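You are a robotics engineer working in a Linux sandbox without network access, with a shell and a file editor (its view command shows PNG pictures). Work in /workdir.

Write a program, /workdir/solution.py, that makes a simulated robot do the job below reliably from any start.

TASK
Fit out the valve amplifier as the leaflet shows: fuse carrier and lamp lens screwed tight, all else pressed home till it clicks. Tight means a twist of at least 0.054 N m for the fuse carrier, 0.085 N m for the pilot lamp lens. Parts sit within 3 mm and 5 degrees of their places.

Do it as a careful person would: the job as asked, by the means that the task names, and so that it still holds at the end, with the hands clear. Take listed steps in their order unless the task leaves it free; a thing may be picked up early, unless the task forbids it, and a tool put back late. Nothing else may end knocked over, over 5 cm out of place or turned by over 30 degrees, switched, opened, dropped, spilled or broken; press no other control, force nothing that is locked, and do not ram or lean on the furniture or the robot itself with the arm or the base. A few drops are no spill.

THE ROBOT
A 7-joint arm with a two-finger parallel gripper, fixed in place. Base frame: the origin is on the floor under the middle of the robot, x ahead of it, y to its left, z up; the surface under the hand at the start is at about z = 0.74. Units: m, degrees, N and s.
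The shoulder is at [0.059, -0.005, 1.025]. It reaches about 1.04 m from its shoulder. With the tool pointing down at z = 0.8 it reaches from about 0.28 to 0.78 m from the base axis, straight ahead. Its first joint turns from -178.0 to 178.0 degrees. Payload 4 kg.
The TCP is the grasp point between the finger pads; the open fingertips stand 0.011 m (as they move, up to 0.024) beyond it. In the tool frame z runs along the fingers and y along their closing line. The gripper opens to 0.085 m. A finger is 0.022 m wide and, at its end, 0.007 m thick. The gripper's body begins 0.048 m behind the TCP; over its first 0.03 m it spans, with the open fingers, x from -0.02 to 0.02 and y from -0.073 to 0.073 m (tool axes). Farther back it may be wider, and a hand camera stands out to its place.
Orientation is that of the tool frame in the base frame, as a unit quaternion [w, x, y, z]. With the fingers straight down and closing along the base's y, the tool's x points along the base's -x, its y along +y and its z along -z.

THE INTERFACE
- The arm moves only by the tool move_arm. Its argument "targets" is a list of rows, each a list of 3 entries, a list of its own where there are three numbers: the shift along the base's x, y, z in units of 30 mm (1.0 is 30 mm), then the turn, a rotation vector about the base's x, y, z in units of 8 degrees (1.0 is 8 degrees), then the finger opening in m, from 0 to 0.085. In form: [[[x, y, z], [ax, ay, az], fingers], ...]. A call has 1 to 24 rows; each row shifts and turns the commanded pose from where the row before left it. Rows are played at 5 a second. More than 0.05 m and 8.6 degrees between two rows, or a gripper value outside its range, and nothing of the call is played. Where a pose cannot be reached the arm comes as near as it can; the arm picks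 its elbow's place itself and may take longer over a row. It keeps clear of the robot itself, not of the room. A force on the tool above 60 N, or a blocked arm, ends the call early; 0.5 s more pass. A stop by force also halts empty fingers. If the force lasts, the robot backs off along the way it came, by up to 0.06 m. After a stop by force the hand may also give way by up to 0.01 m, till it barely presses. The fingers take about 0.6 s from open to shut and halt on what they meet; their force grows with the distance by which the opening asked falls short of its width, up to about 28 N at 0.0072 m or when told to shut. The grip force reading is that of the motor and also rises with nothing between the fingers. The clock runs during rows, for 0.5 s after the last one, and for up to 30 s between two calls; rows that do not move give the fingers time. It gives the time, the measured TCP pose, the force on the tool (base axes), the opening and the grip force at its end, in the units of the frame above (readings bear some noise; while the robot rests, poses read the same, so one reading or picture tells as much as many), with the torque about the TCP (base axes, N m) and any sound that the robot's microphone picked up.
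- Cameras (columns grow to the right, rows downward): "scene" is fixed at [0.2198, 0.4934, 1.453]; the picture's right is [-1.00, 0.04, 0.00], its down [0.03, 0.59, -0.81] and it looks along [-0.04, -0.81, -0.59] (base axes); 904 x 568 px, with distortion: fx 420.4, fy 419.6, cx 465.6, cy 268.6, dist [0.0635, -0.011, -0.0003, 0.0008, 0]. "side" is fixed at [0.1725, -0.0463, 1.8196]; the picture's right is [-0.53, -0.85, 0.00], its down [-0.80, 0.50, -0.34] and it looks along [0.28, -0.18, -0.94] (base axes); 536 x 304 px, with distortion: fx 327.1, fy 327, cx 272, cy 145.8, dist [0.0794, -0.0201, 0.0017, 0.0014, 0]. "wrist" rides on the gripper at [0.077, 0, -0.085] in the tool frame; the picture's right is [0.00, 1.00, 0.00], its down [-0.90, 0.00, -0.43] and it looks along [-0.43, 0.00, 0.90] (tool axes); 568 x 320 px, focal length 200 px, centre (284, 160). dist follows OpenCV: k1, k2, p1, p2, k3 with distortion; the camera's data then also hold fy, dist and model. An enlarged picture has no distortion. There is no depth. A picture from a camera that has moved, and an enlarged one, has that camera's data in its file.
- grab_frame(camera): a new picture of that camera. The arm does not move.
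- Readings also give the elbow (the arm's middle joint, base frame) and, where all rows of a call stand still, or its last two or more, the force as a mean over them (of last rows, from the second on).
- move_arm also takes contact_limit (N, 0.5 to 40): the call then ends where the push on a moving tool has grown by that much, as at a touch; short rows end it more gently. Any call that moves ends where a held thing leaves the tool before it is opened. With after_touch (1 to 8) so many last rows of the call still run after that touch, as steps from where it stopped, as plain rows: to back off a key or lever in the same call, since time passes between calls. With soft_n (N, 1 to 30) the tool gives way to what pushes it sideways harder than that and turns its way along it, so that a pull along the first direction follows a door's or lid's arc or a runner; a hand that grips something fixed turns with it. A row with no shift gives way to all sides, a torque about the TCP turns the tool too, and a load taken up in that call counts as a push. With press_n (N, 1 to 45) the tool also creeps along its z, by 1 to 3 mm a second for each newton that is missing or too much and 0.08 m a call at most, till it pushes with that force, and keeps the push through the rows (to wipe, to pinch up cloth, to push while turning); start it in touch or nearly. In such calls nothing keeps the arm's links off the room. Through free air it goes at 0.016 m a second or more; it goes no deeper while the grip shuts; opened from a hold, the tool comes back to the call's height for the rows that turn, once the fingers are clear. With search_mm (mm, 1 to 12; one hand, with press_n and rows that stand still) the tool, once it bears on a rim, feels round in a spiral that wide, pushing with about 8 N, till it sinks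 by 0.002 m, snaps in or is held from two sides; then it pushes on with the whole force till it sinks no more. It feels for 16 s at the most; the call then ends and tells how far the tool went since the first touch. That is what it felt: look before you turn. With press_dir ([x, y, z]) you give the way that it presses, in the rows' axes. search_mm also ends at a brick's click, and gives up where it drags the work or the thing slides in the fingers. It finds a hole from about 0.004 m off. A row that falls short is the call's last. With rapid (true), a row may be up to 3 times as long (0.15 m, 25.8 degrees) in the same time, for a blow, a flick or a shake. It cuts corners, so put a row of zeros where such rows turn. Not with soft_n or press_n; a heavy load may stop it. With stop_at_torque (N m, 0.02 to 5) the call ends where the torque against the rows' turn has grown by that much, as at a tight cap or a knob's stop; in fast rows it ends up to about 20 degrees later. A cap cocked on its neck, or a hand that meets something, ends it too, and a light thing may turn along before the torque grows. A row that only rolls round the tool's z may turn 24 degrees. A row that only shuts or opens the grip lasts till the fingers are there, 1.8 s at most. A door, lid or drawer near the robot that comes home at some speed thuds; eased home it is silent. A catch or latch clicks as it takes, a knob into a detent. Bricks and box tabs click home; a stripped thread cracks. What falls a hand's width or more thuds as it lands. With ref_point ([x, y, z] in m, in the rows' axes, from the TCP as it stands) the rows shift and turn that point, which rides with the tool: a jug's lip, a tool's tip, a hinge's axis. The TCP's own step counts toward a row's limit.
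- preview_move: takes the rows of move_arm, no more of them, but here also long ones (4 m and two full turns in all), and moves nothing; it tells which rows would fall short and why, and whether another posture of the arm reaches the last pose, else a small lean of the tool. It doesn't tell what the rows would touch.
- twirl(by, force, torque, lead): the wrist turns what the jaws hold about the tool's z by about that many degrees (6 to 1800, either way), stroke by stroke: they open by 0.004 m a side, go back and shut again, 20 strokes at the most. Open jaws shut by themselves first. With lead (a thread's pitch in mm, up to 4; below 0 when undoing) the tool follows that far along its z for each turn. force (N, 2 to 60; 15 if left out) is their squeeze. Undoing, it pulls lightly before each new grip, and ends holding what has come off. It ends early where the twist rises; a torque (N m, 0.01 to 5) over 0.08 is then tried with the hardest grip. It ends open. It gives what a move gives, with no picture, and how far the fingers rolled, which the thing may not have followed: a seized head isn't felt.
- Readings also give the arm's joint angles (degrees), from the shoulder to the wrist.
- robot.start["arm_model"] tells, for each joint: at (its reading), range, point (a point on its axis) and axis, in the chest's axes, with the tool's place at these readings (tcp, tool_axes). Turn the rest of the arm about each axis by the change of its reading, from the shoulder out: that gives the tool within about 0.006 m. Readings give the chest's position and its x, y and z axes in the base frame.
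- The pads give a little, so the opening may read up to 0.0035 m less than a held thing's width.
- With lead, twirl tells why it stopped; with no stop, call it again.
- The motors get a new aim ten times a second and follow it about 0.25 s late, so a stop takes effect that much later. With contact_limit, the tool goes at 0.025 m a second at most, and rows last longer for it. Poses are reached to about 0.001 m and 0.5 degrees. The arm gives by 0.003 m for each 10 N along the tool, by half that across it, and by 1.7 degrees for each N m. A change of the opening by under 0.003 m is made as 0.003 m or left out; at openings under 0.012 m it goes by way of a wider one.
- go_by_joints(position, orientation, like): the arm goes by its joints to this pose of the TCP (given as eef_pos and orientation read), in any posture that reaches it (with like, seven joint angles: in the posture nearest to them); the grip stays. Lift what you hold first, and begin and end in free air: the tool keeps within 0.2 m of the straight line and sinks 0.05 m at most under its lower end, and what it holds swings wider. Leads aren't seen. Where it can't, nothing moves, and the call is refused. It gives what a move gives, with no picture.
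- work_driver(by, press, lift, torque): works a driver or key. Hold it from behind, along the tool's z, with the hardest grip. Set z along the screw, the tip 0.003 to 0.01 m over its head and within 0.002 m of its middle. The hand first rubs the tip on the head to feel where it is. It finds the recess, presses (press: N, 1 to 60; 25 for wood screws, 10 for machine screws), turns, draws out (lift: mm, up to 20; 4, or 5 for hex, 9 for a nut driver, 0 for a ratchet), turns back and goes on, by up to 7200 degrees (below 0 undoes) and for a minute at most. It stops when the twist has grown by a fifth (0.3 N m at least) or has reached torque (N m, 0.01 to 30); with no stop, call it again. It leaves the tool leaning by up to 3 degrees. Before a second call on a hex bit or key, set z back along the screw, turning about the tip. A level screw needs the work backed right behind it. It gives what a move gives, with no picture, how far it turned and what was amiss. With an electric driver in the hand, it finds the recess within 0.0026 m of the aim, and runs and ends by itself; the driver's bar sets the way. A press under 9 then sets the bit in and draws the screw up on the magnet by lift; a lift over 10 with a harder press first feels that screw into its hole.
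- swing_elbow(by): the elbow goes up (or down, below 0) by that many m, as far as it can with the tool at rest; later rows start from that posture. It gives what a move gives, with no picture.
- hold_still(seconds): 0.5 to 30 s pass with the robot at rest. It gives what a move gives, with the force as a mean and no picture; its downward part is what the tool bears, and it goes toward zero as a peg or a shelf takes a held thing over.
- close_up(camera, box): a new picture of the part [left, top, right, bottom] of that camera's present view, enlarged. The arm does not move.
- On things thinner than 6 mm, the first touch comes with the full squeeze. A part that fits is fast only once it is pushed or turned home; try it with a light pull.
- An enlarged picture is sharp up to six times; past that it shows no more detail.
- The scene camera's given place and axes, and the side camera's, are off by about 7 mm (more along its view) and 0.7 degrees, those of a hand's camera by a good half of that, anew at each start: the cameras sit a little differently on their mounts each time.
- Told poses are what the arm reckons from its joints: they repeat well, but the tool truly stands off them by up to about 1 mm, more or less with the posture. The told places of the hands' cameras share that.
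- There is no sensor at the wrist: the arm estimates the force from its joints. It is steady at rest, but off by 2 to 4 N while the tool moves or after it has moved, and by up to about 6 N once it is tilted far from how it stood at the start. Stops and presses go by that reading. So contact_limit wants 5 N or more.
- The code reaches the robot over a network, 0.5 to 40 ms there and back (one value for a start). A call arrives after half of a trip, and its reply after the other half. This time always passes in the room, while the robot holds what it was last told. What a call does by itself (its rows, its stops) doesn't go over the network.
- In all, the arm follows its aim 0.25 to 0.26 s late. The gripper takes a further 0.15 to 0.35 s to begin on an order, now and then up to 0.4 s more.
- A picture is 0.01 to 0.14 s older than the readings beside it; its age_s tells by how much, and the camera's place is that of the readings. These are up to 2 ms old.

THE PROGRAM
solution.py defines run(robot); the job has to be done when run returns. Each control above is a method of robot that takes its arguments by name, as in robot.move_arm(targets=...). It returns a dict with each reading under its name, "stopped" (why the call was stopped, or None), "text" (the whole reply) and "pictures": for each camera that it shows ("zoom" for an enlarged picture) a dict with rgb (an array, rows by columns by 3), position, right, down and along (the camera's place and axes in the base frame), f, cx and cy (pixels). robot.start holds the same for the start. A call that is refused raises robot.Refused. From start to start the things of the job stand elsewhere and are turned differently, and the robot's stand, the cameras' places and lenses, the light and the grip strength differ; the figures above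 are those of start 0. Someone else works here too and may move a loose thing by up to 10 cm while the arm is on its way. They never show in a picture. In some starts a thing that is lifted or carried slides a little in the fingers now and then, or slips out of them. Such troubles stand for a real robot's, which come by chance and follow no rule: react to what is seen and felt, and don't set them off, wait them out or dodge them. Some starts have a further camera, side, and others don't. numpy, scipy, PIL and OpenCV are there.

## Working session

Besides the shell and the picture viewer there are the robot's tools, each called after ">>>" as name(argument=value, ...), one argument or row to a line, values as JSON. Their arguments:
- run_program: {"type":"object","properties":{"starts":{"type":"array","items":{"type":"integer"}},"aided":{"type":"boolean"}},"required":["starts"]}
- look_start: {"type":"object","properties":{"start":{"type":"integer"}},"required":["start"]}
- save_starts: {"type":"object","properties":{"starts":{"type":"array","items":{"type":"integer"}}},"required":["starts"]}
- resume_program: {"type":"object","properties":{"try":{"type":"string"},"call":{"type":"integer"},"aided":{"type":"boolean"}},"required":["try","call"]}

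Start 0 reads:
time: 0.0
eef_pos: [0.3983, -0.2296, 1.1283]
orientation: [0.0, 0.0, 1.0, 0.0]
force: [0.0, 0.0, 0.0]
ft_torque: [0.0, 0.0, 0.0]
width: 0.0852
grasp_force: 0.0
joint angles: [-14.9, 13.3, 26.1, 77.2, -5.8, 90.9, -139.6]
elbow: [0.155, -0.0307, 1.4339]
chest position: [0.0001, -0.0001, 1.0249]
chest axes: [[1.0, 0.0, 0.0], [0.0, 1.0, 0.0], [0.0, 0.0, 1.0]]
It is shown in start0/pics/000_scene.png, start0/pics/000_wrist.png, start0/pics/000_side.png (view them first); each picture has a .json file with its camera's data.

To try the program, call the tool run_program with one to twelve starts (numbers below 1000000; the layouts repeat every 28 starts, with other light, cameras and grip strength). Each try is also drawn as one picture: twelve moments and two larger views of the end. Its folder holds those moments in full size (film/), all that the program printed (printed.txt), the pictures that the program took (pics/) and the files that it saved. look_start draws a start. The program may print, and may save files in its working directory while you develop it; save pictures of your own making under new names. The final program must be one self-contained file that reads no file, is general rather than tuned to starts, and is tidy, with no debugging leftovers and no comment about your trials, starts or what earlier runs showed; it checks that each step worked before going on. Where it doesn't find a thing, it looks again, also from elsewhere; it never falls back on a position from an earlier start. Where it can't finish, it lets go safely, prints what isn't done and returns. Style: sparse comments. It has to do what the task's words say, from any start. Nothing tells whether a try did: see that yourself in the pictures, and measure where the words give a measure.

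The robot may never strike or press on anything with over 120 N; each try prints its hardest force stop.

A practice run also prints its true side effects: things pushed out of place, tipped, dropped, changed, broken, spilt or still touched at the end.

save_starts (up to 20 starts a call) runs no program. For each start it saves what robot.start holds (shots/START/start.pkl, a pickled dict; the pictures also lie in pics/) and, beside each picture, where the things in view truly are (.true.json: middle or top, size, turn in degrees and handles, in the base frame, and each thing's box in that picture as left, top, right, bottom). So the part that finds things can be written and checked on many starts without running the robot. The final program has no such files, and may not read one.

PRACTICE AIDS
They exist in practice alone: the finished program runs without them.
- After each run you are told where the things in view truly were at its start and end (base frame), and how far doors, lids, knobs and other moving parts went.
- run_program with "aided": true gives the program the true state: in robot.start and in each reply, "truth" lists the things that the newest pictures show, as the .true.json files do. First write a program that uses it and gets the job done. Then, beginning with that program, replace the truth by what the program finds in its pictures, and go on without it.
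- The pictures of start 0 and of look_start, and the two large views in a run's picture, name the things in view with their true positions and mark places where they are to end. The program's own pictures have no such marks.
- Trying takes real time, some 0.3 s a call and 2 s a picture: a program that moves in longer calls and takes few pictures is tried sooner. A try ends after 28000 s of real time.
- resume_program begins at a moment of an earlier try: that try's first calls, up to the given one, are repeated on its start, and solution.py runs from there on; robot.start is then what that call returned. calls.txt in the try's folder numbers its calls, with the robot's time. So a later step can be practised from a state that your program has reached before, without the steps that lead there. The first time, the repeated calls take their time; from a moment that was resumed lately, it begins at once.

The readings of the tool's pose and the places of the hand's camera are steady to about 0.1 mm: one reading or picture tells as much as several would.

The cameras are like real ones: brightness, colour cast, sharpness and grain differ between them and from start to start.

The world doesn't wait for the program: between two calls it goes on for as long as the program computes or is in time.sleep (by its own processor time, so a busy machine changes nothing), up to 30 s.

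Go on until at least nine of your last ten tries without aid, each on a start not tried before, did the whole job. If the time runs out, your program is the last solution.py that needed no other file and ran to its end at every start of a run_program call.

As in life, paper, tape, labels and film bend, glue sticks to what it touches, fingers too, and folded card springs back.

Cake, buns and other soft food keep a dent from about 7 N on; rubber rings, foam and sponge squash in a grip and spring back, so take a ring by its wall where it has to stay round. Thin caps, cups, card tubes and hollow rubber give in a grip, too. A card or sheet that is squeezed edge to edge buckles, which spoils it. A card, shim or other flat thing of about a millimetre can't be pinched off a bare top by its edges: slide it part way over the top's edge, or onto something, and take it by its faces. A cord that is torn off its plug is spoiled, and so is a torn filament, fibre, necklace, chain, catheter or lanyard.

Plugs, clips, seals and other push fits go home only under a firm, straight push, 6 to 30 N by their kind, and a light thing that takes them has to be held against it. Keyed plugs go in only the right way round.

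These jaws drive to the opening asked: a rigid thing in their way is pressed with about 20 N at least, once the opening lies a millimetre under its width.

```bash
cd /workdir; ls -laR . | head -50; cat start0/pics/*.json; nproc; free -g; python3 -c "import cv2, scipy, numpy; print(cv2.__version__, scipy.__version__, numpy.__version__)"
```

```text
.:
total 16
drwxr-xr-x  4 agent agent 4096 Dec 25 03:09 .
drwxr-xr-x 22 root  root  4096 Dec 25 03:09 ..
drwxr-xr-x  2 agent agent 4096 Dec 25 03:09 pics
drwxr-xr-x  3 agent agent 4096 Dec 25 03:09 start0

./pics:
total 8
drwxr-xr-x 2 agent agent 4096 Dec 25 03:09 .
drwxr-xr-x 4 agent agent 4096 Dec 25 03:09 ..

./start0:
total 12
drwxr-xr-x 3 agent agent 4096 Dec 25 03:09 .
drwxr-xr-x 4 agent agent 4096 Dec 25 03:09 ..
drwxr-xr-x 2 agent agent 4096 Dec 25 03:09 pics

./start0/pics:
total 1220
drwxr-xr-x 2 agent agent   4096 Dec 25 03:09 .
drwxr-xr-x 3 agent agent   4096 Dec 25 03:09 ..
-rw-r--r-- 1 agent agent    274 Jan  1  1970 000_scene.json
-rw-r--r-- 1 agent agent 725305 Jan  1  1970 000_scene.png
-rw-r--r-- 1 agent agent    277 Jan  1  1970 000_side.json
-rw-r--r-- 1 agent agent 251397 Jan  1  1970 000_side.png
-rw-r--r-- 1 agent agent    195 Jan  1  1970 000_wrist.json
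-rw-r--r-- 1 agent agent 243436 Jan  1  1970 000_wrist.png
{"position": [0.2198, 0.4934, 1.453], "right": [-0.9991, 0.0434, 0.0], "down": [0.0257, 0.5916, -0.8059], "along": [-0.035, -0.8051, -0.5921], "f": 420.4, "cx": 465.6, "cy": 268.6, "fy": 419.6, "dist": [0.0635, -0.011, -0.0003, 0.0008, 0], "model": "radial", "age_s": 0.047}{"position": [0.1725, -0.0463, 1.8196], "right": [-0.5325, -0.8464, 0.0], "down": [-0.7972, 0.5016, -0.336], "along": [0.2844, -0.1789, -0.9419], "f": 327.1, "cx": 272.0, "cy": 145.8, "fy": 327.0, "dist": [0.0794, -0.0201, 0.0017, 0.0014, 0], "model": "radial", "age_s": 0.053}{"position": [0.3207, -0.2288, 1.2128], "right": [0.0006, 1.0, -0.0013], "down": [0.9028, -0.0, 0.4301], "along": [0.4301, -0.0014, -0.9028], "f": 200.3, "cx": 284.0, "cy": 160.0, "age_s": 0.036}2
               total        used        free      shared  buff/cache   available
Mem:               3           0           3           0           0           3
Swap:              0           0           0
4.12.0 1.16.1 2.3.5
```

View /workdir/start0/pics/000_scene.png

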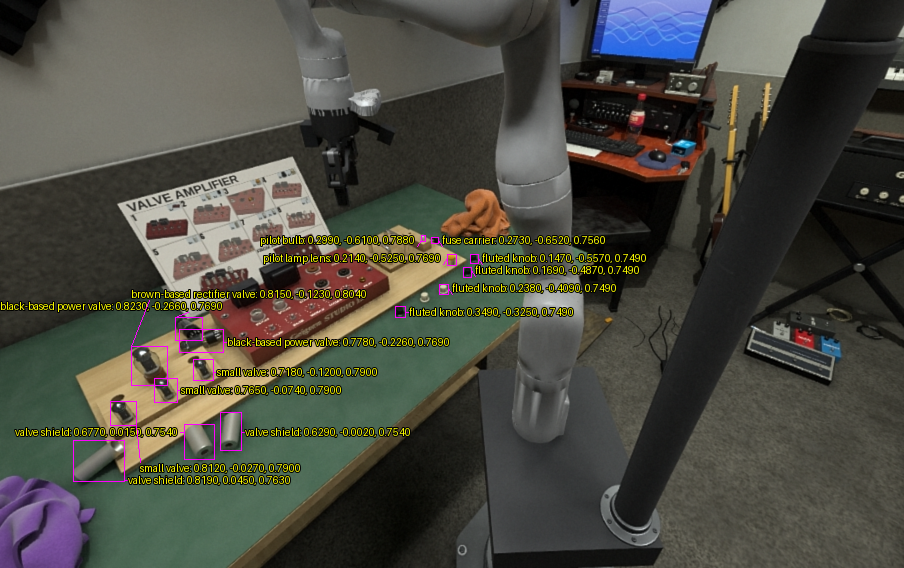

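View /workdir/start0/pics/000_wrist.png

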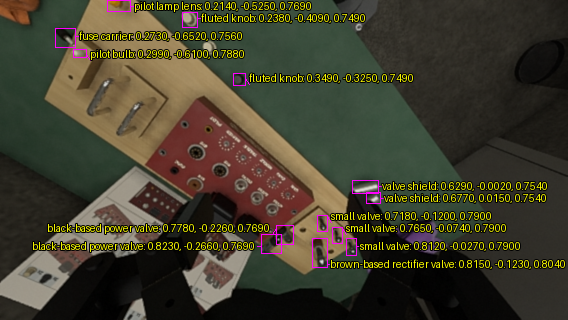

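View /workdir/start0/pics/000_side.png

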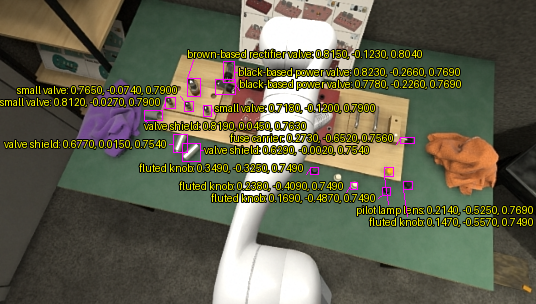

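>>> save_starts(
  starts=[0,1,2,3,4,5,6,7,8,9,10,11,12,13],
)

```text
shots/0: start.pkl, pics/000_scene.true.json, pics/000_wrist.true.json, pics/000_side.true.json
shots/1: start.pkl, pics/000_scene.true.json, pics/000_wrist.true.json, pics/000_side.true.json
shots/2: start.pkl, pics/000_scene.true.json, pics/000_wrist.true.json, pics/000_side.true.json
shots/3: start.pkl, pics/000_scene.true.json, pics/000_wrist.true.json, pics/000_side.true.json
shots/4: start.pkl, pics/000_scene.true.json, pics/000_wrist.true.json, pics/000_side.true.json
shots/5: start.pkl, pics/000_scene.true.json, pics/000_wrist.true.json, pics/000_side.true.json
shots/6: start.pkl, pics/000_scene.true.json, pics/000_wrist.true.json, pics/000_side.true.json
shots/7: start.pkl, pics/000_scene.true.json, pics/000_wrist.true.json, pics/000_side.true.json
shots/8: start.pkl, pics/000_scene.true.json, pics/000_wrist.true.json, pics/000_side.true.json
shots/9: start.pkl, pics/000_scene.true.json, pics/000_wrist.true.json, pics/000_side.true.json
shots/10: start.pkl, pics/000_scene.true.json, pics/000_wrist.true.json, pics/000_side.true.json
shots/11: start.pkl, pics/000_scene.true.json, pics/000_wrist.true.json, pics/000_side.true.json
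shots/12: start.pkl, pics/000_scene.true.json, pics/000_wrist.true.json, pics/000_side.true.json
shots/13: start.pkl, pics/000_scene.true.json, pics/000_wrist.true.json, pics/000_side.true.json
```

>>> look_start(
  start=1,
)

```text
time: 0.0
eef_pos: [0.3203, -0.3303, 1.0783]
orientation: [0.0, 0.0, 1.0, 0.0]
force: [0.0, 0.0, 0.0]
ft_torque: [0.0, 0.0, 0.0]
width: 0.0852
grasp_force: 0.0
joint angles: [-49.1, 14.9, 3.8, 83.0, -1.0, 82.1, -127.0]
elbow: [0.127, -0.0859, 1.4311]
chest position: [0.0, 0.0001, 1.0249]
chest axes: [[1.0, 0.0, 0.0], [0.0, 1.0, 0.0], [0.0, 0.0, 1.0]]
pictures: runs/002_start1/pics/000_scene.png, runs/002_start1/pics/000_wrist.png, runs/002_start1/pics/000_side.png
```

```bash
cd /workdir; ls -R shots/0 runs; cat shots/0/pics/000_scene.true.json; echo; python3 -c "
import pickle
d=pickle.load(open('shots/0/start.pkl','rb'))
for k,v in d.items():
    if k=='pictures':
        for c,p in v.items(): print(c,{a:(b if a!='rgb' else b.shape) for a,b in p.items()})
    else: print(k,v)
"
```

```text
runs:
002_start1

runs/002_start1:
pics

runs/002_start1/pics:
000_scene.json
000_scene.png
000_side.json
000_side.png
000_wrist.json
000_wrist.png

shots/0:
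pics
start.pkl

shots/0/pics:
000_scene.json
000_scene.png
000_scene.true.json
000_side.json
000_side.png
000_side.true.json
000_wrist.json
000_wrist.png
000_wrist.true.json
{"time_s": 0.0, "things": [{"name": "valve shield", "centre": [0.677, 0.015, 0.754], "size": [0.028, 0.028, 0.06], "yaw": 132.0, "tilt": 90, "foot_top_z": [0.74, 0.768], "box": [184, 424, 214, 459]}, {"name": "small valve", "centre": [0.812, -0.027, 0.79], "size": [0.021, 0.021, 0.055], "yaw": -135.0, "tilt": 0, "foot_top_z": [0.762, 0.817], "box": [110, 401, 136, 425]}, {"name": "valve shield", "centre": [0.629, -0.002, 0.754], "size": [0.028, 0.028, 0.06], "yaw": 106.0, "tilt": 90, "foot_top_z": [0.74, 0.768], "box": [220, 412, 241, 450]}, {"name": "small valve", "centre": [0.765, -0.074, 0.79], "size": [0.021, 0.021, 0.055], "yaw": -135.0, "tilt": 0, "foot_top_z": [0.762, 0.817], "box": [154, 378, 177, 402]}, {"name": "fluted knob", "centre": [0.349, -0.325, 0.749], "size": [0.024, 0.023, 0.019], "yaw": 139.0, "tilt": 0, "foot_top_z": [0.74, 0.759], "box": [395, 306, 405, 317]}, {"name": "valve shield", "centre": [0.819, 0.045, 0.763], "size": [0.028, 0.028, 0.06], "yaw": 70.0, "tilt": 110, "foot_top_z": [0.737, 0.788], "box": [73, 440, 124, 481]}, {"name": "black-based power valve", "centre": [0.823, -0.266, 0.769], "size": [0.032, 0.032, 0.083], "yaw": -118.0, "tilt": 92, "foot_top_z": [0.75, 0.789], "box": [175, 317, 202, 340]}, {"name": "black-based power valve", "centre": [0.778, -0.226, 0.769], "size": [0.032, 0.032, 0.083], "yaw": -56.0, "tilt": 92, "foot_top_z": [0.746, 0.792], "box": [179, 329, 223, 352]}, {"name": "small valve", "centre": [0.718, -0.12, 0.79], "size": [0.021, 0.021, 0.055], "yaw": -135.0, "tilt": 0, "foot_top_z": [0.762, 0.817], "box": [193, 359, 213, 380]}, {"name": "brown-based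 rectifier valve", "centre": [0.815, -0.123, 0.804], "size": [0.039, 0.039, 0.097], "yaw": -135.0, "tilt": 0, "foot_top_z": [0.756, 0.853], "box": [131, 346, 167, 385]}, {"name": "fuse carrier", "centre": [0.273, -0.652, 0.756], "size": [0.019, 0.019, 0.044], "yaw": -41.0, "tilt": 111, "foot_top_z": [0.74, 0.773], "box": [431, 237, 438, 243]}, {"name": "pilot bulb", "centre": [0.299, -0.61, 0.788], "size": [0.012, 0.012, 0.026], "yaw": -135.0, "tilt": 0, "foot_top_z": [0.775, 0.8], "box": [421, 235, 425, 241]}, {"name": "fluted knob", "centre": [0.169, -0.487, 0.749], "size": [0.024, 0.023, 0.019], "yaw": -92.0, "tilt": 0, "foot_top_z": [0.74, 0.759], "box": [463, 267, 471, 277]}, {"name": "pilot lamp lens", "centre": [0.214, -0.525, 0.769], "size": [0.025, 0.025, 0.03], "yaw": -135.0, "tilt": 0, "foot_top_z": [0.754, 0.783], "box": [447, 254, 456, 265]}, {"name": "fluted knob", "centre": [0.147, -0.557, 0.749], "size": [0.024, 0.023, 0.019], "yaw": 1.0, "tilt": 0, "foot_top_z": [0.74, 0.759], "box": [470, 254, 478, 263]}, {"name": "fluted knob", "centre": [0.238, -0.409, 0.749], "size": [0.024, 0.023, 0.019], "yaw": -51.0, "tilt": 0, "foot_top_z": [0.74, 0.759], "box": [439, 284, 448, 294]}]}
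stopped None
text time: 0.0
eef_pos: [0.3983, -0.2296, 1.1283]
orientation: [0.0, 0.0, 1.0, 0.0]
force: [0.0, 0.0, 0.0]
ft_torque: [0.0, 0.0, 0.0]
width: 0.0852
grasp_force: 0.0
joint angles: [-14.9, 13.3, 26.1, 77.2, -5.8, 90.9, -139.6]
elbow: [0.155, -0.0307, 1.4339]
chest position: [0.0001, -0.0001, 1.0249]
chest axes: [[1.0, 0.0, 0.0], [0.0, 1.0, 0.0], [0.0, 0.0, 1.0]]
time 0.0
eef_pos [0.3983, -0.2296, 1.1283]
orientation [0.0, 0.0, 1.0, 0.0]
force [0.0, 0.0, 0.0]
ft_torque [0.0, 0.0, 0.0]
width 0.0852
grasp_force 0.0
joint angles [-14.9, 13.3, 26.1, 77.2, -5.8, 90.9, -139.6]
elbow [0.155, -0.0307, 1.4339]
chest position [0.0001, -0.0001, 1.0249]
chest axes [[1.0, 0.0, 0.0], [0.0, 1.0, 0.0], [0.0, 0.0, 1.0]]
scene {'position': array([0.2198, 0.4934, 1.453 ]), 'right': array([-0.9991,  0.0434,  0.    ]), 'down': array([ 0.0257,  0.5916, -0.8059]), 'along': array([-0.035 , -0.8051, -0.5921]), 'f': 420.4, 'cx': 465.6, 'cy': 268.6, 'fy': 419.6, 'dist': array([ 0.0635, -0.011 , -0.0003,  0.0008,  0.    ]), 'model': 'radial', 'age_s': 0.047, 'rgb': (568, 904, 3)}
wrist {'position': array([ 0.3207, -0.2288,  1.2128]), 'right': array([ 6.0e-04,  1.0e+00, -1.3e-03]), 'down': array([ 0.9028, -0.    ,  0.4301]), 'along': array([ 0.4301, -0.0014, -0.9028]), 'f': 200.3, 'cx': 284.0, 'cy': 160.0, 'age_s': 0.036, 'rgb': (320, 568, 3)}
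side {'position': array([ 0.1725, -0.0463,  1.8196]), 'right': array([-0.5325, -0.8464,  0.    ]), 'down': array([-0.7972,  0.5016, -0.336 ]), 'along': array([ 0.2844, -0.1789, -0.9419]), 'f': 327.1, 'cx': 272.0, 'cy': 145.8, 'fy': 327.0, 'dist': array([ 0.0794, -0.0201,  0.0017,  0.0014,  0.    ]), 'model': 'radial', 'age_s': 0.053, 'rgb': (304, 536, 3)}
arm_model {'at': [-14.91, 13.29, 26.13, 77.15, -5.8, 90.92, -139.63], 'range': [[-175.0, 175.0], [-126.0, 126.0], [-175.0, 175.0], [2.0, 145.0], [-175.0, 175.0], [-117.0, 117.0], [-175.0, 175.0]], 'point': [[0.06, 0.0, -0.1284], [0.0586, -0.0052, 0.0], [0.1037, -0.0238, 0.2048], [0.1545, -0.0314, 0.4089], [0.3175, -0.1615, 0.4114], [0.3983, -0.2299, 0.413], [0.3983, -0.2297, 0.2455]], 'axis': [[0.0, 0.0, 1.0], [0.2572, 0.9664, 0.0], [-0.2221, 0.0591, -0.9732], [0.6451, 0.7574, -0.1012], [-0.7622, 0.6472, -0.0152], [0.6473, 0.7623, -0.0001], [0.0007, -0.0004, 1.0]], 'slides': [False, False, False, False, False, False, False], 'tcp': [0.3983, -0.2296, 0.1035], 'tool_axes': [[-1.0, -0.0006, 0.0007], [-0.0006, 1.0, 0.0004], [-0.0007, 0.0004, -1.0]]}
```

View /workdir/runs/002_start1/pics/000_scene.png

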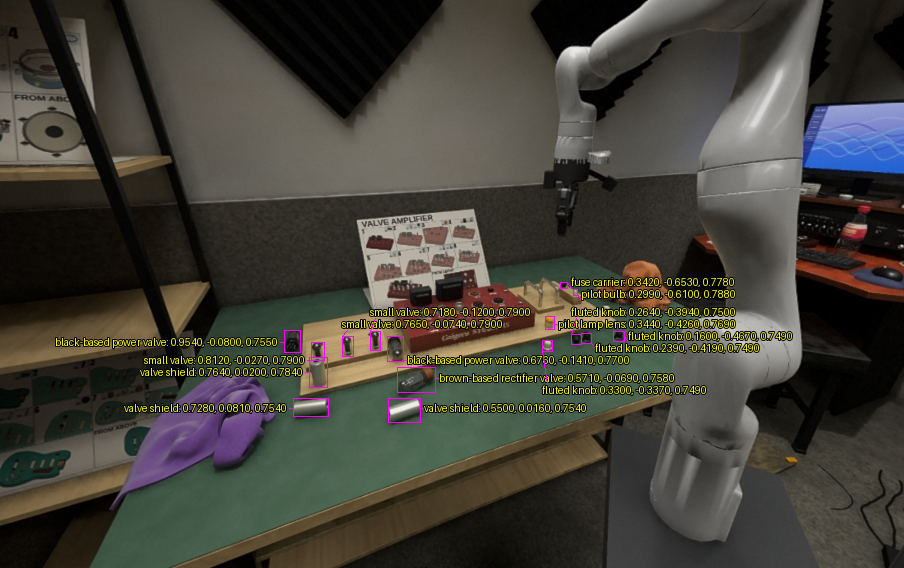

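```bash
cd /workdir; cat > solution.py <<'EOF'
import numpy as np
def run(robot):
    r=robot.close_up(camera="scene", box=[110,150,340,320])
    print(r['text'])
    print({k:(v if k!='rgb' else v.shape) for k,v in r['pictures']['zoom'].items()})
    robot.close_up(camera="scene", box=[110,150,230,240])
    robot.close_up(camera="scene", box=[200,150,320,240])
    robot.close_up(camera="scene", box=[140,220,260,310])
    robot.close_up(camera="scene", box=[220,200,340,290])
    robot.close_up(camera="scene", box=[200,240,390,370])
    robot.close_up(camera="scene", box=[350,210,500,330])
    robot.close_up(camera="scene", box=[60,310,260,490])
    r=robot.close_up(camera="wrist", box=[140,90,320,240])
    print({k:(v if k!='rgb' else v.shape) for k,v in r['pictures']['zoom'].items()})
    robot.close_up(camera="wrist", box=[40,0,200,160])
    robot.close_up(camera="wrist", box=[40,160,280,320])
EOF
python3 - <<'EOF'
import json,glob
for s in range(14):
    seen={}
    for c in ['scene','wrist','side']:
        try: d=json.load(open(f'/workdir/shots/{s}/pics/000_{c}.true.json'))
        except: print('no',c); continue
        for t in d['things']:
            seen[(t['name'],tuple(t['centre']))]=t
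    print('---',s)
    for k in sorted(seen):
        t=seen[k]; print('  ',t['name'],t['centre'],t['size'],t['yaw'],t['tilt'],t['foot_top_z'], {a:b for a,b in t.items() if a not in('name','centre','size','yaw','tilt','foot_top_z','box')} or '')
EOF
```

```text
--- 0
   black-based power valve [0.778, -0.226, 0.769] [0.032, 0.032, 0.083] -56.0 92 [0.746, 0.792] 
   black-based power valve [0.823, -0.266, 0.769] [0.032, 0.032, 0.083] -118.0 92 [0.75, 0.789] 
   brown-based rectifier valve [0.815, -0.123, 0.804] [0.039, 0.039, 0.097] -135.0 0 [0.756, 0.853] 
   fluted knob [0.147, -0.557, 0.749] [0.024, 0.023, 0.019] 1.0 0 [0.74, 0.759] 
   fluted knob [0.169, -0.487, 0.749] [0.024, 0.023, 0.019] -92.0 0 [0.74, 0.759] 
   fluted knob [0.238, -0.409, 0.749] [0.024, 0.023, 0.019] -51.0 0 [0.74, 0.759] 
   fluted knob [0.349, -0.325, 0.749] [0.024, 0.023, 0.019] 139.0 0 [0.74, 0.759] 
   fuse carrier [0.273, -0.652, 0.756] [0.019, 0.019, 0.044] -41.0 111 [0.74, 0.773] 
   pilot bulb [0.299, -0.61, 0.788] [0.012, 0.012, 0.026] -135.0 0 [0.775, 0.8] 
   pilot lamp lens [0.214, -0.525, 0.769] [0.025, 0.025, 0.03] -135.0 0 [0.754, 0.783] 
   small valve [0.718, -0.12, 0.79] [0.021, 0.021, 0.055] -135.0 0 [0.762, 0.817] 
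   small valve [0.765, -0.074, 0.79] [0.021, 0.021, 0.055] -135.0 0 [0.762, 0.817] 
   small valve [0.812, -0.027, 0.79] [0.021, 0.021, 0.055] -135.0 0 [0.762, 0.817] 
   valve shield [0.629, -0.002, 0.754] [0.028, 0.028, 0.06] 106.0 90 [0.74, 0.768] 
   valve shield [0.677, 0.015, 0.754] [0.028, 0.028, 0.06] 132.0 90 [0.74, 0.768] 
   valve shield [0.819, 0.045, 0.763] [0.028, 0.028, 0.06] 70.0 110 [0.737, 0.788] 
--- 1
   black-based power valve [0.676, -0.141, 0.77] [0.032, 0.032, 0.083] 132.0 92 [0.752, 0.787] 
   black-based power valve [0.954, -0.08, 0.755] [0.032, 0.032, 0.083] 29.0 92 [0.736, 0.775] 
   brown-based rectifier valve [0.571, -0.069, 0.758] [0.039, 0.039, 0.097] 153.0 86 [0.729, 0.788] 
   fluted knob [0.16, -0.467, 0.749] [0.024, 0.023, 0.019] -43.0 0 [0.74, 0.759] 
   fluted knob [0.239, -0.419, 0.749] [0.024, 0.023, 0.019] -71.0 0 [0.74, 0.759] 
   fluted knob [0.264, -0.394, 0.75] [0.024, 0.023, 0.019] 14.0 98 [0.733, 0.768] 
   fluted knob [0.33, -0.337, 0.749] [0.024, 0.023, 0.019] -35.0 0 [0.74, 0.759] 
   fuse carrier [0.342, -0.653, 0.778] [0.019, 0.019, 0.044] -135.0 0 [0.756, 0.8] 
   pilot bulb [0.299, -0.61, 0.788] [0.012, 0.012, 0.026] -135.0 0 [0.775, 0.8] 
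   pilot lamp lens [0.344, -0.426, 0.769] [0.025, 0.025, 0.03] 41.0 0 [0.754, 0.783] 
   small valve [0.718, -0.12, 0.79] [0.021, 0.021, 0.055] -135.0 0 [0.762, 0.817] 
   small valve [0.765, -0.074, 0.79] [0.021, 0.021, 0.055] -135.0 0 [0.762, 0.817] 
   small valve [0.812, -0.027, 0.79] [0.021, 0.021, 0.055] -135.0 0 [0.762, 0.817] 
   valve shield [0.55, 0.016, 0.754] [0.028, 0.028, 0.06] 139.0 90 [0.737, 0.771] 
   valve shield [0.728, 0.081, 0.754] [0.028, 0.028, 0.06] -147.0 90 [0.74, 0.768] 
   valve shield [0.764, 0.02, 0.784] [0.028, 0.028, 0.06] -135.0 0 [0.754, 0.814] 
--- 2
   black-based power valve [0.218, 0.791, 0.797] [0.032, 0.032, 0.083] -45.0 0 [0.756, 0.839] 
   black-based power valve [0.351, 0.673, 0.77] [0.032, 0.032, 0.083] -133.0 92 [0.752, 0.787] 
   brown-based rectifier valve [0.264, 0.744, 0.804] [0.039, 0.039, 0.097] -45.0 0 [0.756, 0.853] 
   fluted knob [0.493, 0.243, 0.749] [0.024, 0.023, 0.019] 156.0 0 [0.74, 0.759] 
   fluted knob [0.547, 0.272, 0.763] [0.024, 0.023, 0.019] -109.0 0 [0.754, 0.773] 
   fluted knob [0.55, 0.191, 0.749] [0.024, 0.023, 0.019] -68.0 0 [0.74, 0.759] 
   fluted knob [0.7, 0.075, 0.749] [0.024, 0.023, 0.019] 47.0 0 [0.74, 0.759] 
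   fuse carrier [0.77, 0.146, 0.749] [0.019, 0.019, 0.044] -136.0 90 [0.74, 0.759] 
   pilot bulb [0.752, 0.229, 0.788] [0.012, 0.012, 0.026] -45.0 0 [0.775, 0.8] 
   pilot lamp lens [0.593, 0.13, 0.755] [0.025, 0.025, 0.03] 89.0 0 [0.74, 0.769] 
   small valve [0.168, 0.741, 0.79] [0.021, 0.021, 0.055] -45.0 0 [0.762, 0.817] 
   small valve [0.215, 0.694, 0.79] [0.021, 0.021, 0.055] -45.0 0 [0.762, 0.817] 
   small valve [0.262, 0.648, 0.79] [0.021, 0.021, 0.055] -45.0 0 [0.762, 0.817] 
   valve shield [0.046, 0.644, 0.754] [0.028, 0.028, 0.06] 104.0 90 [0.74, 0.768] 
   valve shield [0.146, 0.531, 0.754] [0.028, 0.028, 0.06] -89.0 90 [0.74, 0.768] 
   valve shield [0.214, 0.6, 0.784] [0.028, 0.028, 0.06] -45.0 0 [0.754, 0.814] 
--- 3
   black-based power valve [0.697, -0.24, 0.797] [0.032, 0.032, 0.083] -135.0 0 [0.756, 0.839] 
   black-based power valve [0.879, -0.138, 0.762] [0.032, 0.032, 0.083] 7.0 77 [0.735, 0.789] 
   brown-based rectifier valve [0.744, -0.194, 0.804] [0.039, 0.039, 0.097] -135.0 0 [0.756, 0.853] 
   fluted knob [0.117, -0.526, 0.749] [0.024, 0.023, 0.019] 116.0 0 [0.74, 0.759] 
   fluted knob [0.185, -0.499, 0.749] [0.024, 0.023, 0.019] -179.0 0 [0.74, 0.759] 
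   fluted knob [0.204, -0.416, 0.749] [0.024, 0.023, 0.019] 98.0 0 [0.74, 0.759] 
   fluted knob [0.261, -0.466, 0.763] [0.024, 0.023, 0.019] 92.0 0 [0.754, 0.773] 
   fuse carrier [0.204, -0.743, 0.749] [0.019, 0.019, 0.044] -97.0 90 [0.74, 0.759] 
   pilot bulb [0.228, -0.681, 0.788] [0.012, 0.012, 0.026] -135.0 0 [0.775, 0.8] 
   pilot lamp lens [0.288, -0.426, 0.769] [0.025, 0.025, 0.03] 118.0 0 [0.754, 0.784] 
   small valve [0.648, -0.191, 0.79] [0.021, 0.021, 0.055] -135.0 0 [0.762, 0.817] 
   small valve [0.694, -0.144, 0.79] [0.021, 0.021, 0.055] -135.0 0 [0.762, 0.817] 
   small valve [0.741, -0.098, 0.79] [0.021, 0.021, 0.055] -135.0 0 [0.762, 0.817] 
   valve shield [0.521, -0.1, 0.754] [0.028, 0.028, 0.06] -129.0 90 [0.74, 0.768] 
   valve shield [0.583, -0.048, 0.754] [0.028, 0.028, 0.06] 2.0 90 [0.74, 0.768] 
   valve shield [0.62, -0.003, 0.754] [0.028, 0.028, 0.06] -37.0 90 [0.74, 0.768] 
--- 4
   black-based power valve [0.677, -0.154, 0.77] [0.032, 0.032, 0.083] 140.0 92 [0.752, 0.787] 
   black-based power valve [1.002, -0.078, 0.755] [0.032, 0.032, 0.083] 158.0 92 [0.736, 0.775] 
   brown-based rectifier valve [0.815, -0.123, 0.804] [0.039, 0.039, 0.097] -135.0 0 [0.756, 0.853] 
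   fluted knob [0.15, -0.549, 0.749] [0.024, 0.023, 0.019] 152.0 0 [0.74, 0.759] 
   fluted knob [0.206, -0.467, 0.749] [0.024, 0.023, 0.019] -15.0 0 [0.74, 0.759] 
   fluted knob [0.276, -0.393, 0.749] [0.024, 0.023, 0.019] -42.0 0 [0.74, 0.759] 
   fluted knob [0.346, -0.416, 0.763] [0.024, 0.023, 0.019] 70.0 0 [0.754, 0.773] 
   fuse carrier [0.336, -0.743, 0.749] [0.019, 0.019, 0.044] -110.0 90 [0.74, 0.759] 
   pilot bulb [0.299, -0.61, 0.788] [0.012, 0.012, 0.026] -135.0 0 [0.775, 0.8] 
   pilot lamp lens [0.197, -0.6, 0.755] [0.025, 0.025, 0.03] -1.0 0 [0.74, 0.769] 
   small valve [0.718, -0.12, 0.79] [0.021, 0.021, 0.055] -135.0 0 [0.762, 0.817] 
   small valve [0.765, -0.074, 0.79] [0.021, 0.021, 0.055] -135.0 0 [0.762, 0.817] 
   small valve [0.812, -0.027, 0.79] [0.021, 0.021, 0.055] -135.0 0 [0.762, 0.817] 
   valve shield [0.621, 0.023, 0.754] [0.028, 0.028, 0.06] 120.0 90 [0.736, 0.772] 
   valve shield [0.642, -0.009, 0.754] [0.028, 0.028, 0.06] 107.0 90 [0.734, 0.773] 
   valve shield [0.67, 0.061, 0.754] [0.028, 0.028, 0.06] 113.0 90 [0.74, 0.768] 
--- 5
   black-based power valve [0.557, -0.127, 0.755] [0.032, 0.032, 0.083] 153.0 92 [0.736, 0.775] 
   black-based power valve [0.826, -0.112, 0.797] [0.032, 0.032, 0.083] -135.0 0 [0.756, 0.839] 
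   brown-based rectifier valve [0.779, -0.158, 0.804] [0.039, 0.039, 0.097] -135.0 0 [0.756, 0.853] 
   fluted knob [0.111, -0.582, 0.749] [0.024, 0.023, 0.019] -61.0 0 [0.74, 0.759] 
   fluted knob [0.161, -0.531, 0.749] [0.024, 0.023, 0.019] -29.0 0 [0.74, 0.759] 
   fluted knob [0.163, -0.455, 0.749] [0.024, 0.023, 0.019] 74.0 0 [0.74, 0.759] 
   fluted knob [0.201, -0.412, 0.749] [0.024, 0.023, 0.019] -43.0 0 [0.74, 0.759] 
   fuse carrier [0.241, -0.723, 0.749] [0.019, 0.019, 0.044] 16.0 90 [0.74, 0.759] 
   pilot bulb [0.264, -0.646, 0.788] [0.012, 0.012, 0.026] -135.0 0 [0.775, 0.8] 
   pilot lamp lens [0.26, -0.397, 0.755] [0.025, 0.025, 0.03] -83.0 0 [0.74, 0.769] 
   small valve [0.683, -0.156, 0.79] [0.021, 0.021, 0.055] -135.0 0 [0.762, 0.817] 
   small valve [0.73, -0.109, 0.79] [0.021, 0.021, 0.055] -135.0 0 [0.762, 0.817] 
   small valve [0.776, -0.062, 0.79] [0.021, 0.021, 0.055] -135.0 0 [0.762, 0.817] 
   valve shield [0.575, -0.053, 0.754] [0.028, 0.028, 0.06] -11.0 90 [0.74, 0.768] 
   valve shield [0.621, 0.005, 0.754] [0.028, 0.028, 0.06] -153.0 90 [0.74, 0.768] 
   valve shield [0.645, 0.093, 0.754] [0.028, 0.028, 0.06] 116.0 90 [0.735, 0.773] 
--- 6
   black-based power valve [0.607, -0.196, 0.769] [0.032, 0.032, 0.083] -29.0 92 [0.75, 0.789] 
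   black-based power valve [0.775, -0.301, 0.769] [0.032, 0.032, 0.083] -78.0 92 [0.75, 0.789] 
   brown-based rectifier valve [0.815, -0.194, 0.804] [0.039, 0.039, 0.097] -135.0 0 [0.756, 0.853] 
   fluted knob [0.193, -0.476, 0.749] [0.024, 0.023, 0.019] -120.0 0 [0.74, 0.759] 
   fluted knob [0.229, -0.451, 0.749] [0.024, 0.023, 0.019] 167.0 0 [0.74, 0.759] 
   fluted knob [0.298, -0.395, 0.749] [0.024, 0.023, 0.019] -149.0 0 [0.74, 0.759] 
   fluted knob [0.36, -0.537, 0.763] [0.024, 0.023, 0.019] 118.0 0 [0.754, 0.773] 
   fuse carrier [0.492, -0.664, 0.763] [0.019, 0.019, 0.044] -91.0 90 [0.754, 0.773] 
   pilot bulb [0.299, -0.681, 0.788] [0.012, 0.012, 0.026] -135.0 0 [0.775, 0.8] 
   pilot lamp lens [0.25, -0.501, 0.755] [0.025, 0.025, 0.03] 31.0 0 [0.74, 0.769] 
   small valve [0.718, -0.191, 0.79] [0.021, 0.021, 0.055] -135.0 0 [0.762, 0.817] 
   small valve [0.765, -0.144, 0.79] [0.021, 0.021, 0.055] -135.0 0 [0.762, 0.817] 
   small valve [0.812, -0.098, 0.79] [0.021, 0.021, 0.055] -135.0 0 [0.762, 0.817] 
   valve shield [0.652, -0.071, 0.754] [0.028, 0.028, 0.06] 77.0 90 [0.734, 0.773] 
   valve shield [0.682, -0.026, 0.754] [0.028, 0.028, 0.06] 105.0 90 [0.735, 0.773] 
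   valve shield [0.718, -0.097, 0.784] [0.028, 0.028, 0.06] -135.0 0 [0.754, 0.814] 
--- 7
   black-based power valve [0.264, 0.53, 0.769] [0.032, 0.032, 0.083] 39.0 92 [0.75, 0.789] 
   black-based power valve [0.387, 0.729, 0.769] [0.032, 0.032, 0.083] 106.0 92 [0.75, 0.789] 
   brown-based rectifier valve [0.264, 0.744, 0.804] [0.039, 0.039, 0.097] -45.0 0 [0.756, 0.853] 
   fluted knob [0.497, 0.303, 0.763] [0.024, 0.023, 0.019] -65.0 0 [0.754, 0.773] 
   fluted knob [0.567, 0.147, 0.749] [0.024, 0.023, 0.019] 110.0 0 [0.74, 0.759] 
   fluted knob [0.622, 0.13, 0.749] [0.024, 0.023, 0.019] -143.0 0 [0.74, 0.759] 
   fluted knob [0.681, 0.083, 0.749] [0.024, 0.023, 0.019] -45.0 0 [0.74, 0.759] 
   fuse carrier [0.794, 0.271, 0.778] [0.019, 0.019, 0.044] -45.0 0 [0.756, 0.8] 
   pilot bulb [0.752, 0.229, 0.788] [0.012, 0.012, 0.026] -45.0 0 [0.775, 0.8] 
   pilot lamp lens [0.503, 0.2, 0.755] [0.025, 0.025, 0.03] -171.0 0 [0.74, 0.769] 
   small valve [0.168, 0.741, 0.79] [0.021, 0.021, 0.055] -45.0 0 [0.762, 0.817] 
   small valve [0.215, 0.694, 0.79] [0.021, 0.021, 0.055] -45.0 0 [0.762, 0.817] 
   small valve [0.262, 0.648, 0.79] [0.021, 0.021, 0.055] -45.0 0 [0.762, 0.817] 
   valve shield [0.074, 0.601, 0.754] [0.028, 0.028, 0.06] -14.0 90 [0.734, 0.773] 
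   valve shield [0.186, 0.541, 0.754] [0.028, 0.028, 0.06] -86.0 90 [0.737, 0.77] 
   valve shield [0.214, 0.6, 0.784] [0.028, 0.028, 0.06] -45.0 0 [0.754, 0.814] 
--- 8
   black-based power valve [0.768, -0.17, 0.797] [0.032, 0.032, 0.083] -135.0 0 [0.756, 0.839] 
   black-based power valve [0.861, -0.076, 0.797] [0.032, 0.032, 0.083] -135.0 0 [0.756, 0.839] 
   brown-based rectifier valve [0.815, -0.123, 0.804] [0.039, 0.039, 0.097] -135.0 0 [0.756, 0.853] 
   fluted knob [0.122, -0.487, 0.749] [0.024, 0.023, 0.019] 23.0 0 [0.74, 0.759] 
   fluted knob [0.234, -0.457, 0.755] [0.024, 0.023, 0.019] 142.0 43 [0.738, 0.772] 
   fluted knob [0.277, -0.382, 0.749] [0.024, 0.023, 0.019] -64.0 0 [0.74, 0.759] 
   fluted knob [0.343, -0.438, 0.763] [0.024, 0.023, 0.019] 147.0 0 [0.754, 0.773] 
   fuse carrier [0.32, -0.73, 0.749] [0.019, 0.019, 0.044] -56.0 90 [0.74, 0.759] 
   pilot bulb [0.299, -0.61, 0.788] [0.012, 0.012, 0.026] -135.0 0 [0.775, 0.8] 
   pilot lamp lens [0.193, -0.603, 0.755] [0.025, 0.025, 0.03] -74.0 0 [0.74, 0.769] 
   small valve [0.718, -0.12, 0.79] [0.021, 0.021, 0.055] -135.0 0 [0.762, 0.817] 
   small valve [0.765, -0.074, 0.79] [0.021, 0.021, 0.055] -135.0 0 [0.762, 0.817] 
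   small valve [0.812, -0.027, 0.79] [0.021, 0.021, 0.055] -135.0 0 [0.762, 0.817] 
   valve shield [0.612, -0.023, 0.754] [0.028, 0.028, 0.06] 179.0 90 [0.736, 0.771] 
   valve shield [0.645, -0.011, 0.754] [0.028, 0.028, 0.06] 12.0 90 [0.734, 0.773] 
   valve shield [0.713, 0.059, 0.754] [0.028, 0.028, 0.06] -53.0 90 [0.74, 0.768] 
--- 9
   black-based power valve [0.768, -0.17, 0.797] [0.032, 0.032, 0.083] -135.0 0 [0.756, 0.839] 
   black-based power valve [0.861, -0.076, 0.797] [0.032, 0.032, 0.083] -135.0 0 [0.756, 0.839] 
   brown-based rectifier valve [0.815, -0.123, 0.804] [0.039, 0.039, 0.097] -135.0 0 [0.756, 0.853] 
   fluted knob [0.137, -0.519, 0.749] [0.024, 0.023, 0.019] 143.0 0 [0.74, 0.759] 
   fluted knob [0.157, -0.454, 0.749] [0.024, 0.023, 0.019] 61.0 0 [0.74, 0.759] 
   fluted knob [0.322, -0.291, 0.749] [0.024, 0.023, 0.019] 2.0 0 [0.74, 0.759] 
   fluted knob [0.362, -0.451, 0.763] [0.024, 0.023, 0.019] -43.0 0 [0.754, 0.773] 
   fuse carrier [0.252, -0.669, 0.749] [0.019, 0.019, 0.044] 107.0 90 [0.74, 0.759] 
   pilot bulb [0.299, -0.61, 0.788] [0.012, 0.012, 0.026] -135.0 0 [0.775, 0.8] 
   pilot lamp lens [0.336, -0.392, 0.769] [0.025, 0.025, 0.03] 30.0 0 [0.754, 0.783] 
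   small valve [0.718, -0.12, 0.79] [0.021, 0.021, 0.055] -135.0 0 [0.762, 0.817] 
   small valve [0.765, -0.074, 0.79] [0.021, 0.021, 0.055] -135.0 0 [0.762, 0.817] 
   small valve [0.812, -0.027, 0.79] [0.021, 0.021, 0.055] -135.0 0 [0.762, 0.817] 
   valve shield [0.602, 0.014, 0.754] [0.028, 0.028, 0.06] 140.0 90 [0.735, 0.773] 
   valve shield [0.629, -0.05, 0.754] [0.028, 0.028, 0.06] 136.0 90 [0.739, 0.769] 
   valve shield [0.734, 0.107, 0.754] [0.028, 0.028, 0.06] 45.0 90 [0.74, 0.768] 
--- 10
   black-based power valve [0.678, -0.226, 0.791] [0.032, 0.032, 0.083] 147.0 30 [0.746, 0.837] 
   black-based power valve [0.744, -0.262, 0.769] [0.032, 0.032, 0.083] -73.0 92 [0.75, 0.789] 
   brown-based rectifier valve [0.779, -0.158, 0.804] [0.039, 0.039, 0.097] -135.0 0 [0.756, 0.853] 
   fluted knob [0.088, -0.525, 0.749] [0.024, 0.023, 0.019] 33.0 0 [0.74, 0.759] 
   fluted knob [0.164, -0.505, 0.749] [0.024, 0.023, 0.019] 111.0 0 [0.74, 0.759] 
   fluted knob [0.207, -0.421, 0.749] [0.024, 0.023, 0.019] 48.0 0 [0.74, 0.759] 
   fluted knob [0.239, -0.45, 0.749] [0.024, 0.023, 0.019] -159.0 0 [0.74, 0.759] 
   fuse carrier [0.306, -0.688, 0.778] [0.019, 0.019, 0.044] -135.0 0 [0.756, 0.8] 
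   pilot bulb [0.264, -0.646, 0.788] [0.012, 0.012, 0.026] -135.0 0 [0.775, 0.8] 
   pilot lamp lens [0.122, -0.598, 0.755] [0.025, 0.025, 0.03] -87.0 0 [0.74, 0.769] 
   small valve [0.683, -0.156, 0.79] [0.021, 0.021, 0.055] -135.0 0 [0.762, 0.817] 
   small valve [0.73, -0.109, 0.79] [0.021, 0.021, 0.055] -135.0 0 [0.762, 0.817] 
   small valve [0.776, -0.062, 0.79] [0.021, 0.021, 0.055] -135.0 0 [0.762, 0.817] 
   valve shield [0.581, -0.075, 0.754] [0.028, 0.028, 0.06] 6.0 90 [0.74, 0.768] 
   valve shield [0.636, -0.108, 0.784] [0.028, 0.028, 0.06] -135.0 0 [0.754, 0.814] 
   valve shield [0.656, 0.05, 0.754] [0.028, 0.028, 0.06] -155.0 90 [0.74, 0.768] 
--- 11
   black-based power valve [0.768, -0.17, 0.797] [0.032, 0.032, 0.083] -135.0 0 [0.756, 0.839] 
   black-based power valve [0.965, -0.085, 0.755] [0.032, 0.032, 0.083] 32.0 92 [0.736, 0.775] 
   brown-based rectifier valve [0.815, -0.123, 0.804] [0.039, 0.039, 0.097] -135.0 0 [0.756, 0.853] 
   fluted knob [0.177, -0.425, 0.749] [0.024, 0.023, 0.019] -52.0 0 [0.74, 0.759] 
   fluted knob [0.201, -0.601, 0.749] [0.024, 0.023, 0.019] 180.0 0 [0.74, 0.759] 
   fluted knob [0.209, -0.45, 0.749] [0.024, 0.023, 0.019] -50.0 0 [0.74, 0.759] 
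   fluted knob [0.274, -0.405, 0.749] [0.024, 0.023, 0.019] 134.0 0 [0.74, 0.759] 
   fuse carrier [0.317, -0.693, 0.757] [0.019, 0.019, 0.044] -71.0 113 [0.739, 0.775] 
   pilot bulb [0.299, -0.61, 0.788] [0.012, 0.012, 0.026] -135.0 0 [0.775, 0.8] 
   pilot lamp lens [0.141, -0.511, 0.755] [0.025, 0.025, 0.03] -30.0 0 [0.74, 0.769] 
   small valve [0.718, -0.12, 0.79] [0.021, 0.021, 0.055] -135.0 0 [0.762, 0.817] 
   small valve [0.765, -0.074, 0.79] [0.021, 0.021, 0.055] -135.0 0 [0.762, 0.817] 
   small valve [0.812, -0.027, 0.79] [0.021, 0.021, 0.055] -135.0 0 [0.762, 0.817] 
   valve shield [0.615, -0.028, 0.754] [0.028, 0.028, 0.06] -10.0 90 [0.74, 0.768] 
   valve shield [0.656, -0.095, 0.768] [0.028, 0.028, 0.06] -26.0 90 [0.754, 0.782] 
   valve shield [0.711, 0.127, 0.754] [0.028, 0.028, 0.06] 91.0 90 [0.735, 0.773] 
--- 12
   black-based power valve [0.76, -0.353, 0.77] [0.032, 0.032, 0.083] 140.0 92 [0.752, 0.787] 
   black-based power valve [0.791, -0.147, 0.797] [0.032, 0.032, 0.083] -135.0 0 [0.756, 0.839] 
   brown-based rectifier valve [0.928, -0.112, 0.758] [0.039, 0.039, 0.097] -3.0 86 [0.732, 0.784] 
   fluted knob [0.052, -0.571, 0.749] [0.024, 0.023, 0.019] -92.0 0 [0.74, 0.759] 
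   fluted knob [0.142, -0.496, 0.749] [0.024, 0.023, 0.019] -68.0 0 [0.74, 0.759] 
   fluted knob [0.217, -0.381, 0.749] [0.024, 0.023, 0.019] -108.0 0 [0.74, 0.759] 
   fluted knob [0.303, -0.518, 0.763] [0.024, 0.023, 0.019] -4.0 0 [0.754, 0.773] 
   fuse carrier [0.207, -0.76, 0.749] [0.019, 0.019, 0.044] -74.0 90 [0.74, 0.759] 
   pilot bulb [0.228, -0.681, 0.788] [0.012, 0.012, 0.026] -135.0 0 [0.775, 0.8] 
   pilot lamp lens [0.113, -0.559, 0.752] [0.025, 0.025, 0.03] 35.0 90 [0.734, 0.77] 
   small valve [0.648, -0.191, 0.79] [0.021, 0.021, 0.055] -135.0 0 [0.762, 0.817] 
   small valve [0.694, -0.144, 0.79] [0.021, 0.021, 0.055] -135.0 0 [0.762, 0.817] 
   small valve [0.741, -0.098, 0.79] [0.021, 0.021, 0.055] -135.0 0 [0.762, 0.817] 
   valve shield [0.518, -0.121, 0.754] [0.028, 0.028, 0.06] 171.0 90 [0.737, 0.77] 
   valve shield [0.584, -0.013, 0.754] [0.028, 0.028, 0.06] -31.0 90 [0.735, 0.773] 
   valve shield [0.6, -0.144, 0.784] [0.028, 0.028, 0.06] -135.0 0 [0.754, 0.814] 
--- 13
   black-based power valve [0.369, 0.711, 0.769] [0.032, 0.032, 0.083] 169.0 92 [0.75, 0.789] 
   black-based power valve [0.409, 0.755, 0.769] [0.032, 0.032, 0.083] -169.0 92 [0.75, 0.789] 
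   brown-based rectifier valve [0.216, 0.518, 0.762] [0.039, 0.039, 0.097] 166.0 80 [0.727, 0.796] 
   fluted knob [0.488, 0.202, 0.749] [0.024, 0.023, 0.019] -114.0 0 [0.74, 0.759] 
   fluted knob [0.517, 0.163, 0.749] [0.024, 0.023, 0.019] -74.0 0 [0.74, 0.759] 
   fluted knob [0.593, 0.119, 0.749] [0.024, 0.023, 0.019] -78.0 0 [0.74, 0.759] 
   fluted knob [0.63, 0.059, 0.749] [0.024, 0.023, 0.019] -104.0 0 [0.74, 0.759] 
   fuse carrier [0.816, 0.202, 0.749] [0.019, 0.019, 0.044] -4.0 90 [0.74, 0.759] 
   pilot bulb [0.752, 0.229, 0.788] [0.012, 0.012, 0.026] -45.0 0 [0.775, 0.8] 
   pilot lamp lens [0.53, 0.22, 0.755] [0.025, 0.025, 0.03] -35.0 0 [0.74, 0.769] 
   small valve [0.168, 0.741, 0.79] [0.021, 0.021, 0.055] -45.0 0 [0.762, 0.817] 
   small valve [0.215, 0.694, 0.79] [0.021, 0.021, 0.055] -45.0 0 [0.762, 0.817] 
   small valve [0.262, 0.648, 0.79] [0.021, 0.021, 0.055] -45.0 0 [0.762, 0.817] 
   valve shield [0.052, 0.693, 0.754] [0.028, 0.028, 0.06] -110.0 90 [0.74, 0.768] 
   valve shield [0.07, 0.606, 0.754] [0.028, 0.028, 0.06] -139.0 90 [0.74, 0.768] 
   valve shield [0.123, 0.619, 0.754] [0.028, 0.028, 0.06] 150.0 90 [0.74, 0.768] 
```

>>> run_program(
  starts=[0],
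  aided=true,
)

```text
start 0: the program ran to its end; ended at 1 s after 11 calls; force stops 0; side effects: none; picture: runs/003_start0/film.png
truly, at the start (base frame, m): valve shield middle [0.677, 0.015, 0.754], turned 132.0 degrees; small valve middle [0.812, -0.027, 0.79], turned -135.0 degrees; valve shield middle [0.629, -0.002, 0.754], turned 106.0 degrees; small valve middle [0.765, -0.074, 0.79], turned -135.0 degrees; fluted knob middle [0.349, -0.325, 0.749], turned 139.0 degrees; valve shield middle [0.819, 0.045, 0.763], turned 70.0 degrees; black-based power valve middle [0.823, -0.266, 0.769], turned -118.0 degrees; black-based power valve middle [0.778, -0.226, 0.769], turned -56.0 degrees; small valve middle [0.718, -0.12, 0.79], turned -135.0 degrees; brown-based rectifier valve middle [0.815, -0.123, 0.804], turned -135.0 degrees; fuse carrier middle [0.273, -0.652, 0.756], turned -41.0 degrees; pilot bulb middle [0.299, -0.61, 0.788], turned -135.0 degrees; fluted knob middle [0.169, -0.487, 0.749], turned -92.0 degrees; pilot lamp lens middle [0.214, -0.525, 0.769], turned -135.0 degrees; fluted knob middle [0.147, -0.557, 0.749], turned 1.0 degrees; fluted knob middle [0.238, -0.409, 0.749], turned -51.0 degrees
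truly, at the end (base frame, m): valve shield middle [0.677, 0.015, 0.754], turned 132.0 degrees; small valve middle [0.812, -0.027, 0.79], turned -135.0 degrees; valve shield middle [0.629, -0.002, 0.754], turned 106.0 degrees; small valve middle [0.765, -0.074, 0.79], turned -135.0 degrees; fluted knob middle [0.349, -0.325, 0.749], turned 139.0 degrees; valve shield middle [0.819, 0.045, 0.763], turned 70.0 degrees; black-based power valve middle [0.823, -0.266, 0.769], turned -118.0 degrees; black-based power valve middle [0.778, -0.226, 0.769], turned -56.0 degrees; small valve middle [0.718, -0.12, 0.79], turned -135.0 degrees; brown-based rectifier valve middle [0.815, -0.123, 0.804], turned -135.0 degrees; fuse carrier middle [0.273, -0.652, 0.756], turned -41.0 degrees; pilot bulb middle [0.299, -0.61, 0.788], turned -135.0 degrees; fluted knob middle [0.169, -0.487, 0.749], turned -92.0 degrees; pilot lamp lens middle [0.214, -0.525, 0.769], turned -135.0 degrees; fluted knob middle [0.147, -0.557, 0.749], turned 1.0 degrees; fluted knob middle [0.238, -0.409, 0.749], turned -51.0 degrees
3.38 times; it has an f, cx and cy of its own
{'position': array([0.2198, 0.4934, 1.453 ]), 'right': array([-0.9991,  0.0434,  0.    ]), 'down': array([ 0.0257,  0.5916, -0.8059]), 'along': array([-0.035 , -0.8051, -0.5921]), 'f': 1420.8, 'cx': 1242.3, 'cy': 397.6, 'age_s': 0.03, 'rgb': (571, 904, 3)}
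{'position': array([ 0.3206, -0.2288,  1.2129]), 'right': array([ 7.0e-04,  1.0e+00, -1.2e-03]), 'down': array([ 9.028e-01, -1.000e-04,  4.301e-01]), 'along': array([ 0.4301, -0.0014, -0.9028]), 'f': 427.3, 'cx': 399.2, 'cy': 149.3, 'age_s': 0.032, 'rgb': (320, 568, 3)}
```

```bash
cd /workdir; ls -R runs/003_start0; cat runs/003_start0/calls.txt
```

```text
runs/003_start0:
calls.txt
film
film.png
pics
printed.txt
solution.py

runs/003_start0/film:
00_0s.png
01_0s.png
02_0s.png
03_0s.png
04_0s.png
05_0s.png
06_1s.png
07_1s.png
08_1s.png
09_1s.png
10_1s.png
11_1s.png

runs/003_start0/pics:
000_scene.json
000_scene.png
000_side.json
000_side.png
000_wrist.json
000_wrist.png
001_zoom.json
001_zoom.png
002_zoom.json
002_zoom.png
003_zoom.json
003_zoom.png
004_zoom.json
004_zoom.png
005_zoom.json
005_zoom.png
006_zoom.json
006_zoom.png
007_zoom.json
007_zoom.png
008_zoom.json
008_zoom.png
009_zoom.json
009_zoom.png
010_zoom.json
010_zoom.png
011_zoom.json
011_zoom.png
1 0.1 s close_up
2 0.1 s close_up
3 0.2 s close_up
4 0.2 s close_up
5 0.3 s close_up
6 0.3 s close_up
7 0.4 s close_up
8 0.4 s close_up
9 0.5 s close_up
10 0.5 s close_up
11 0.5 s close_up
```

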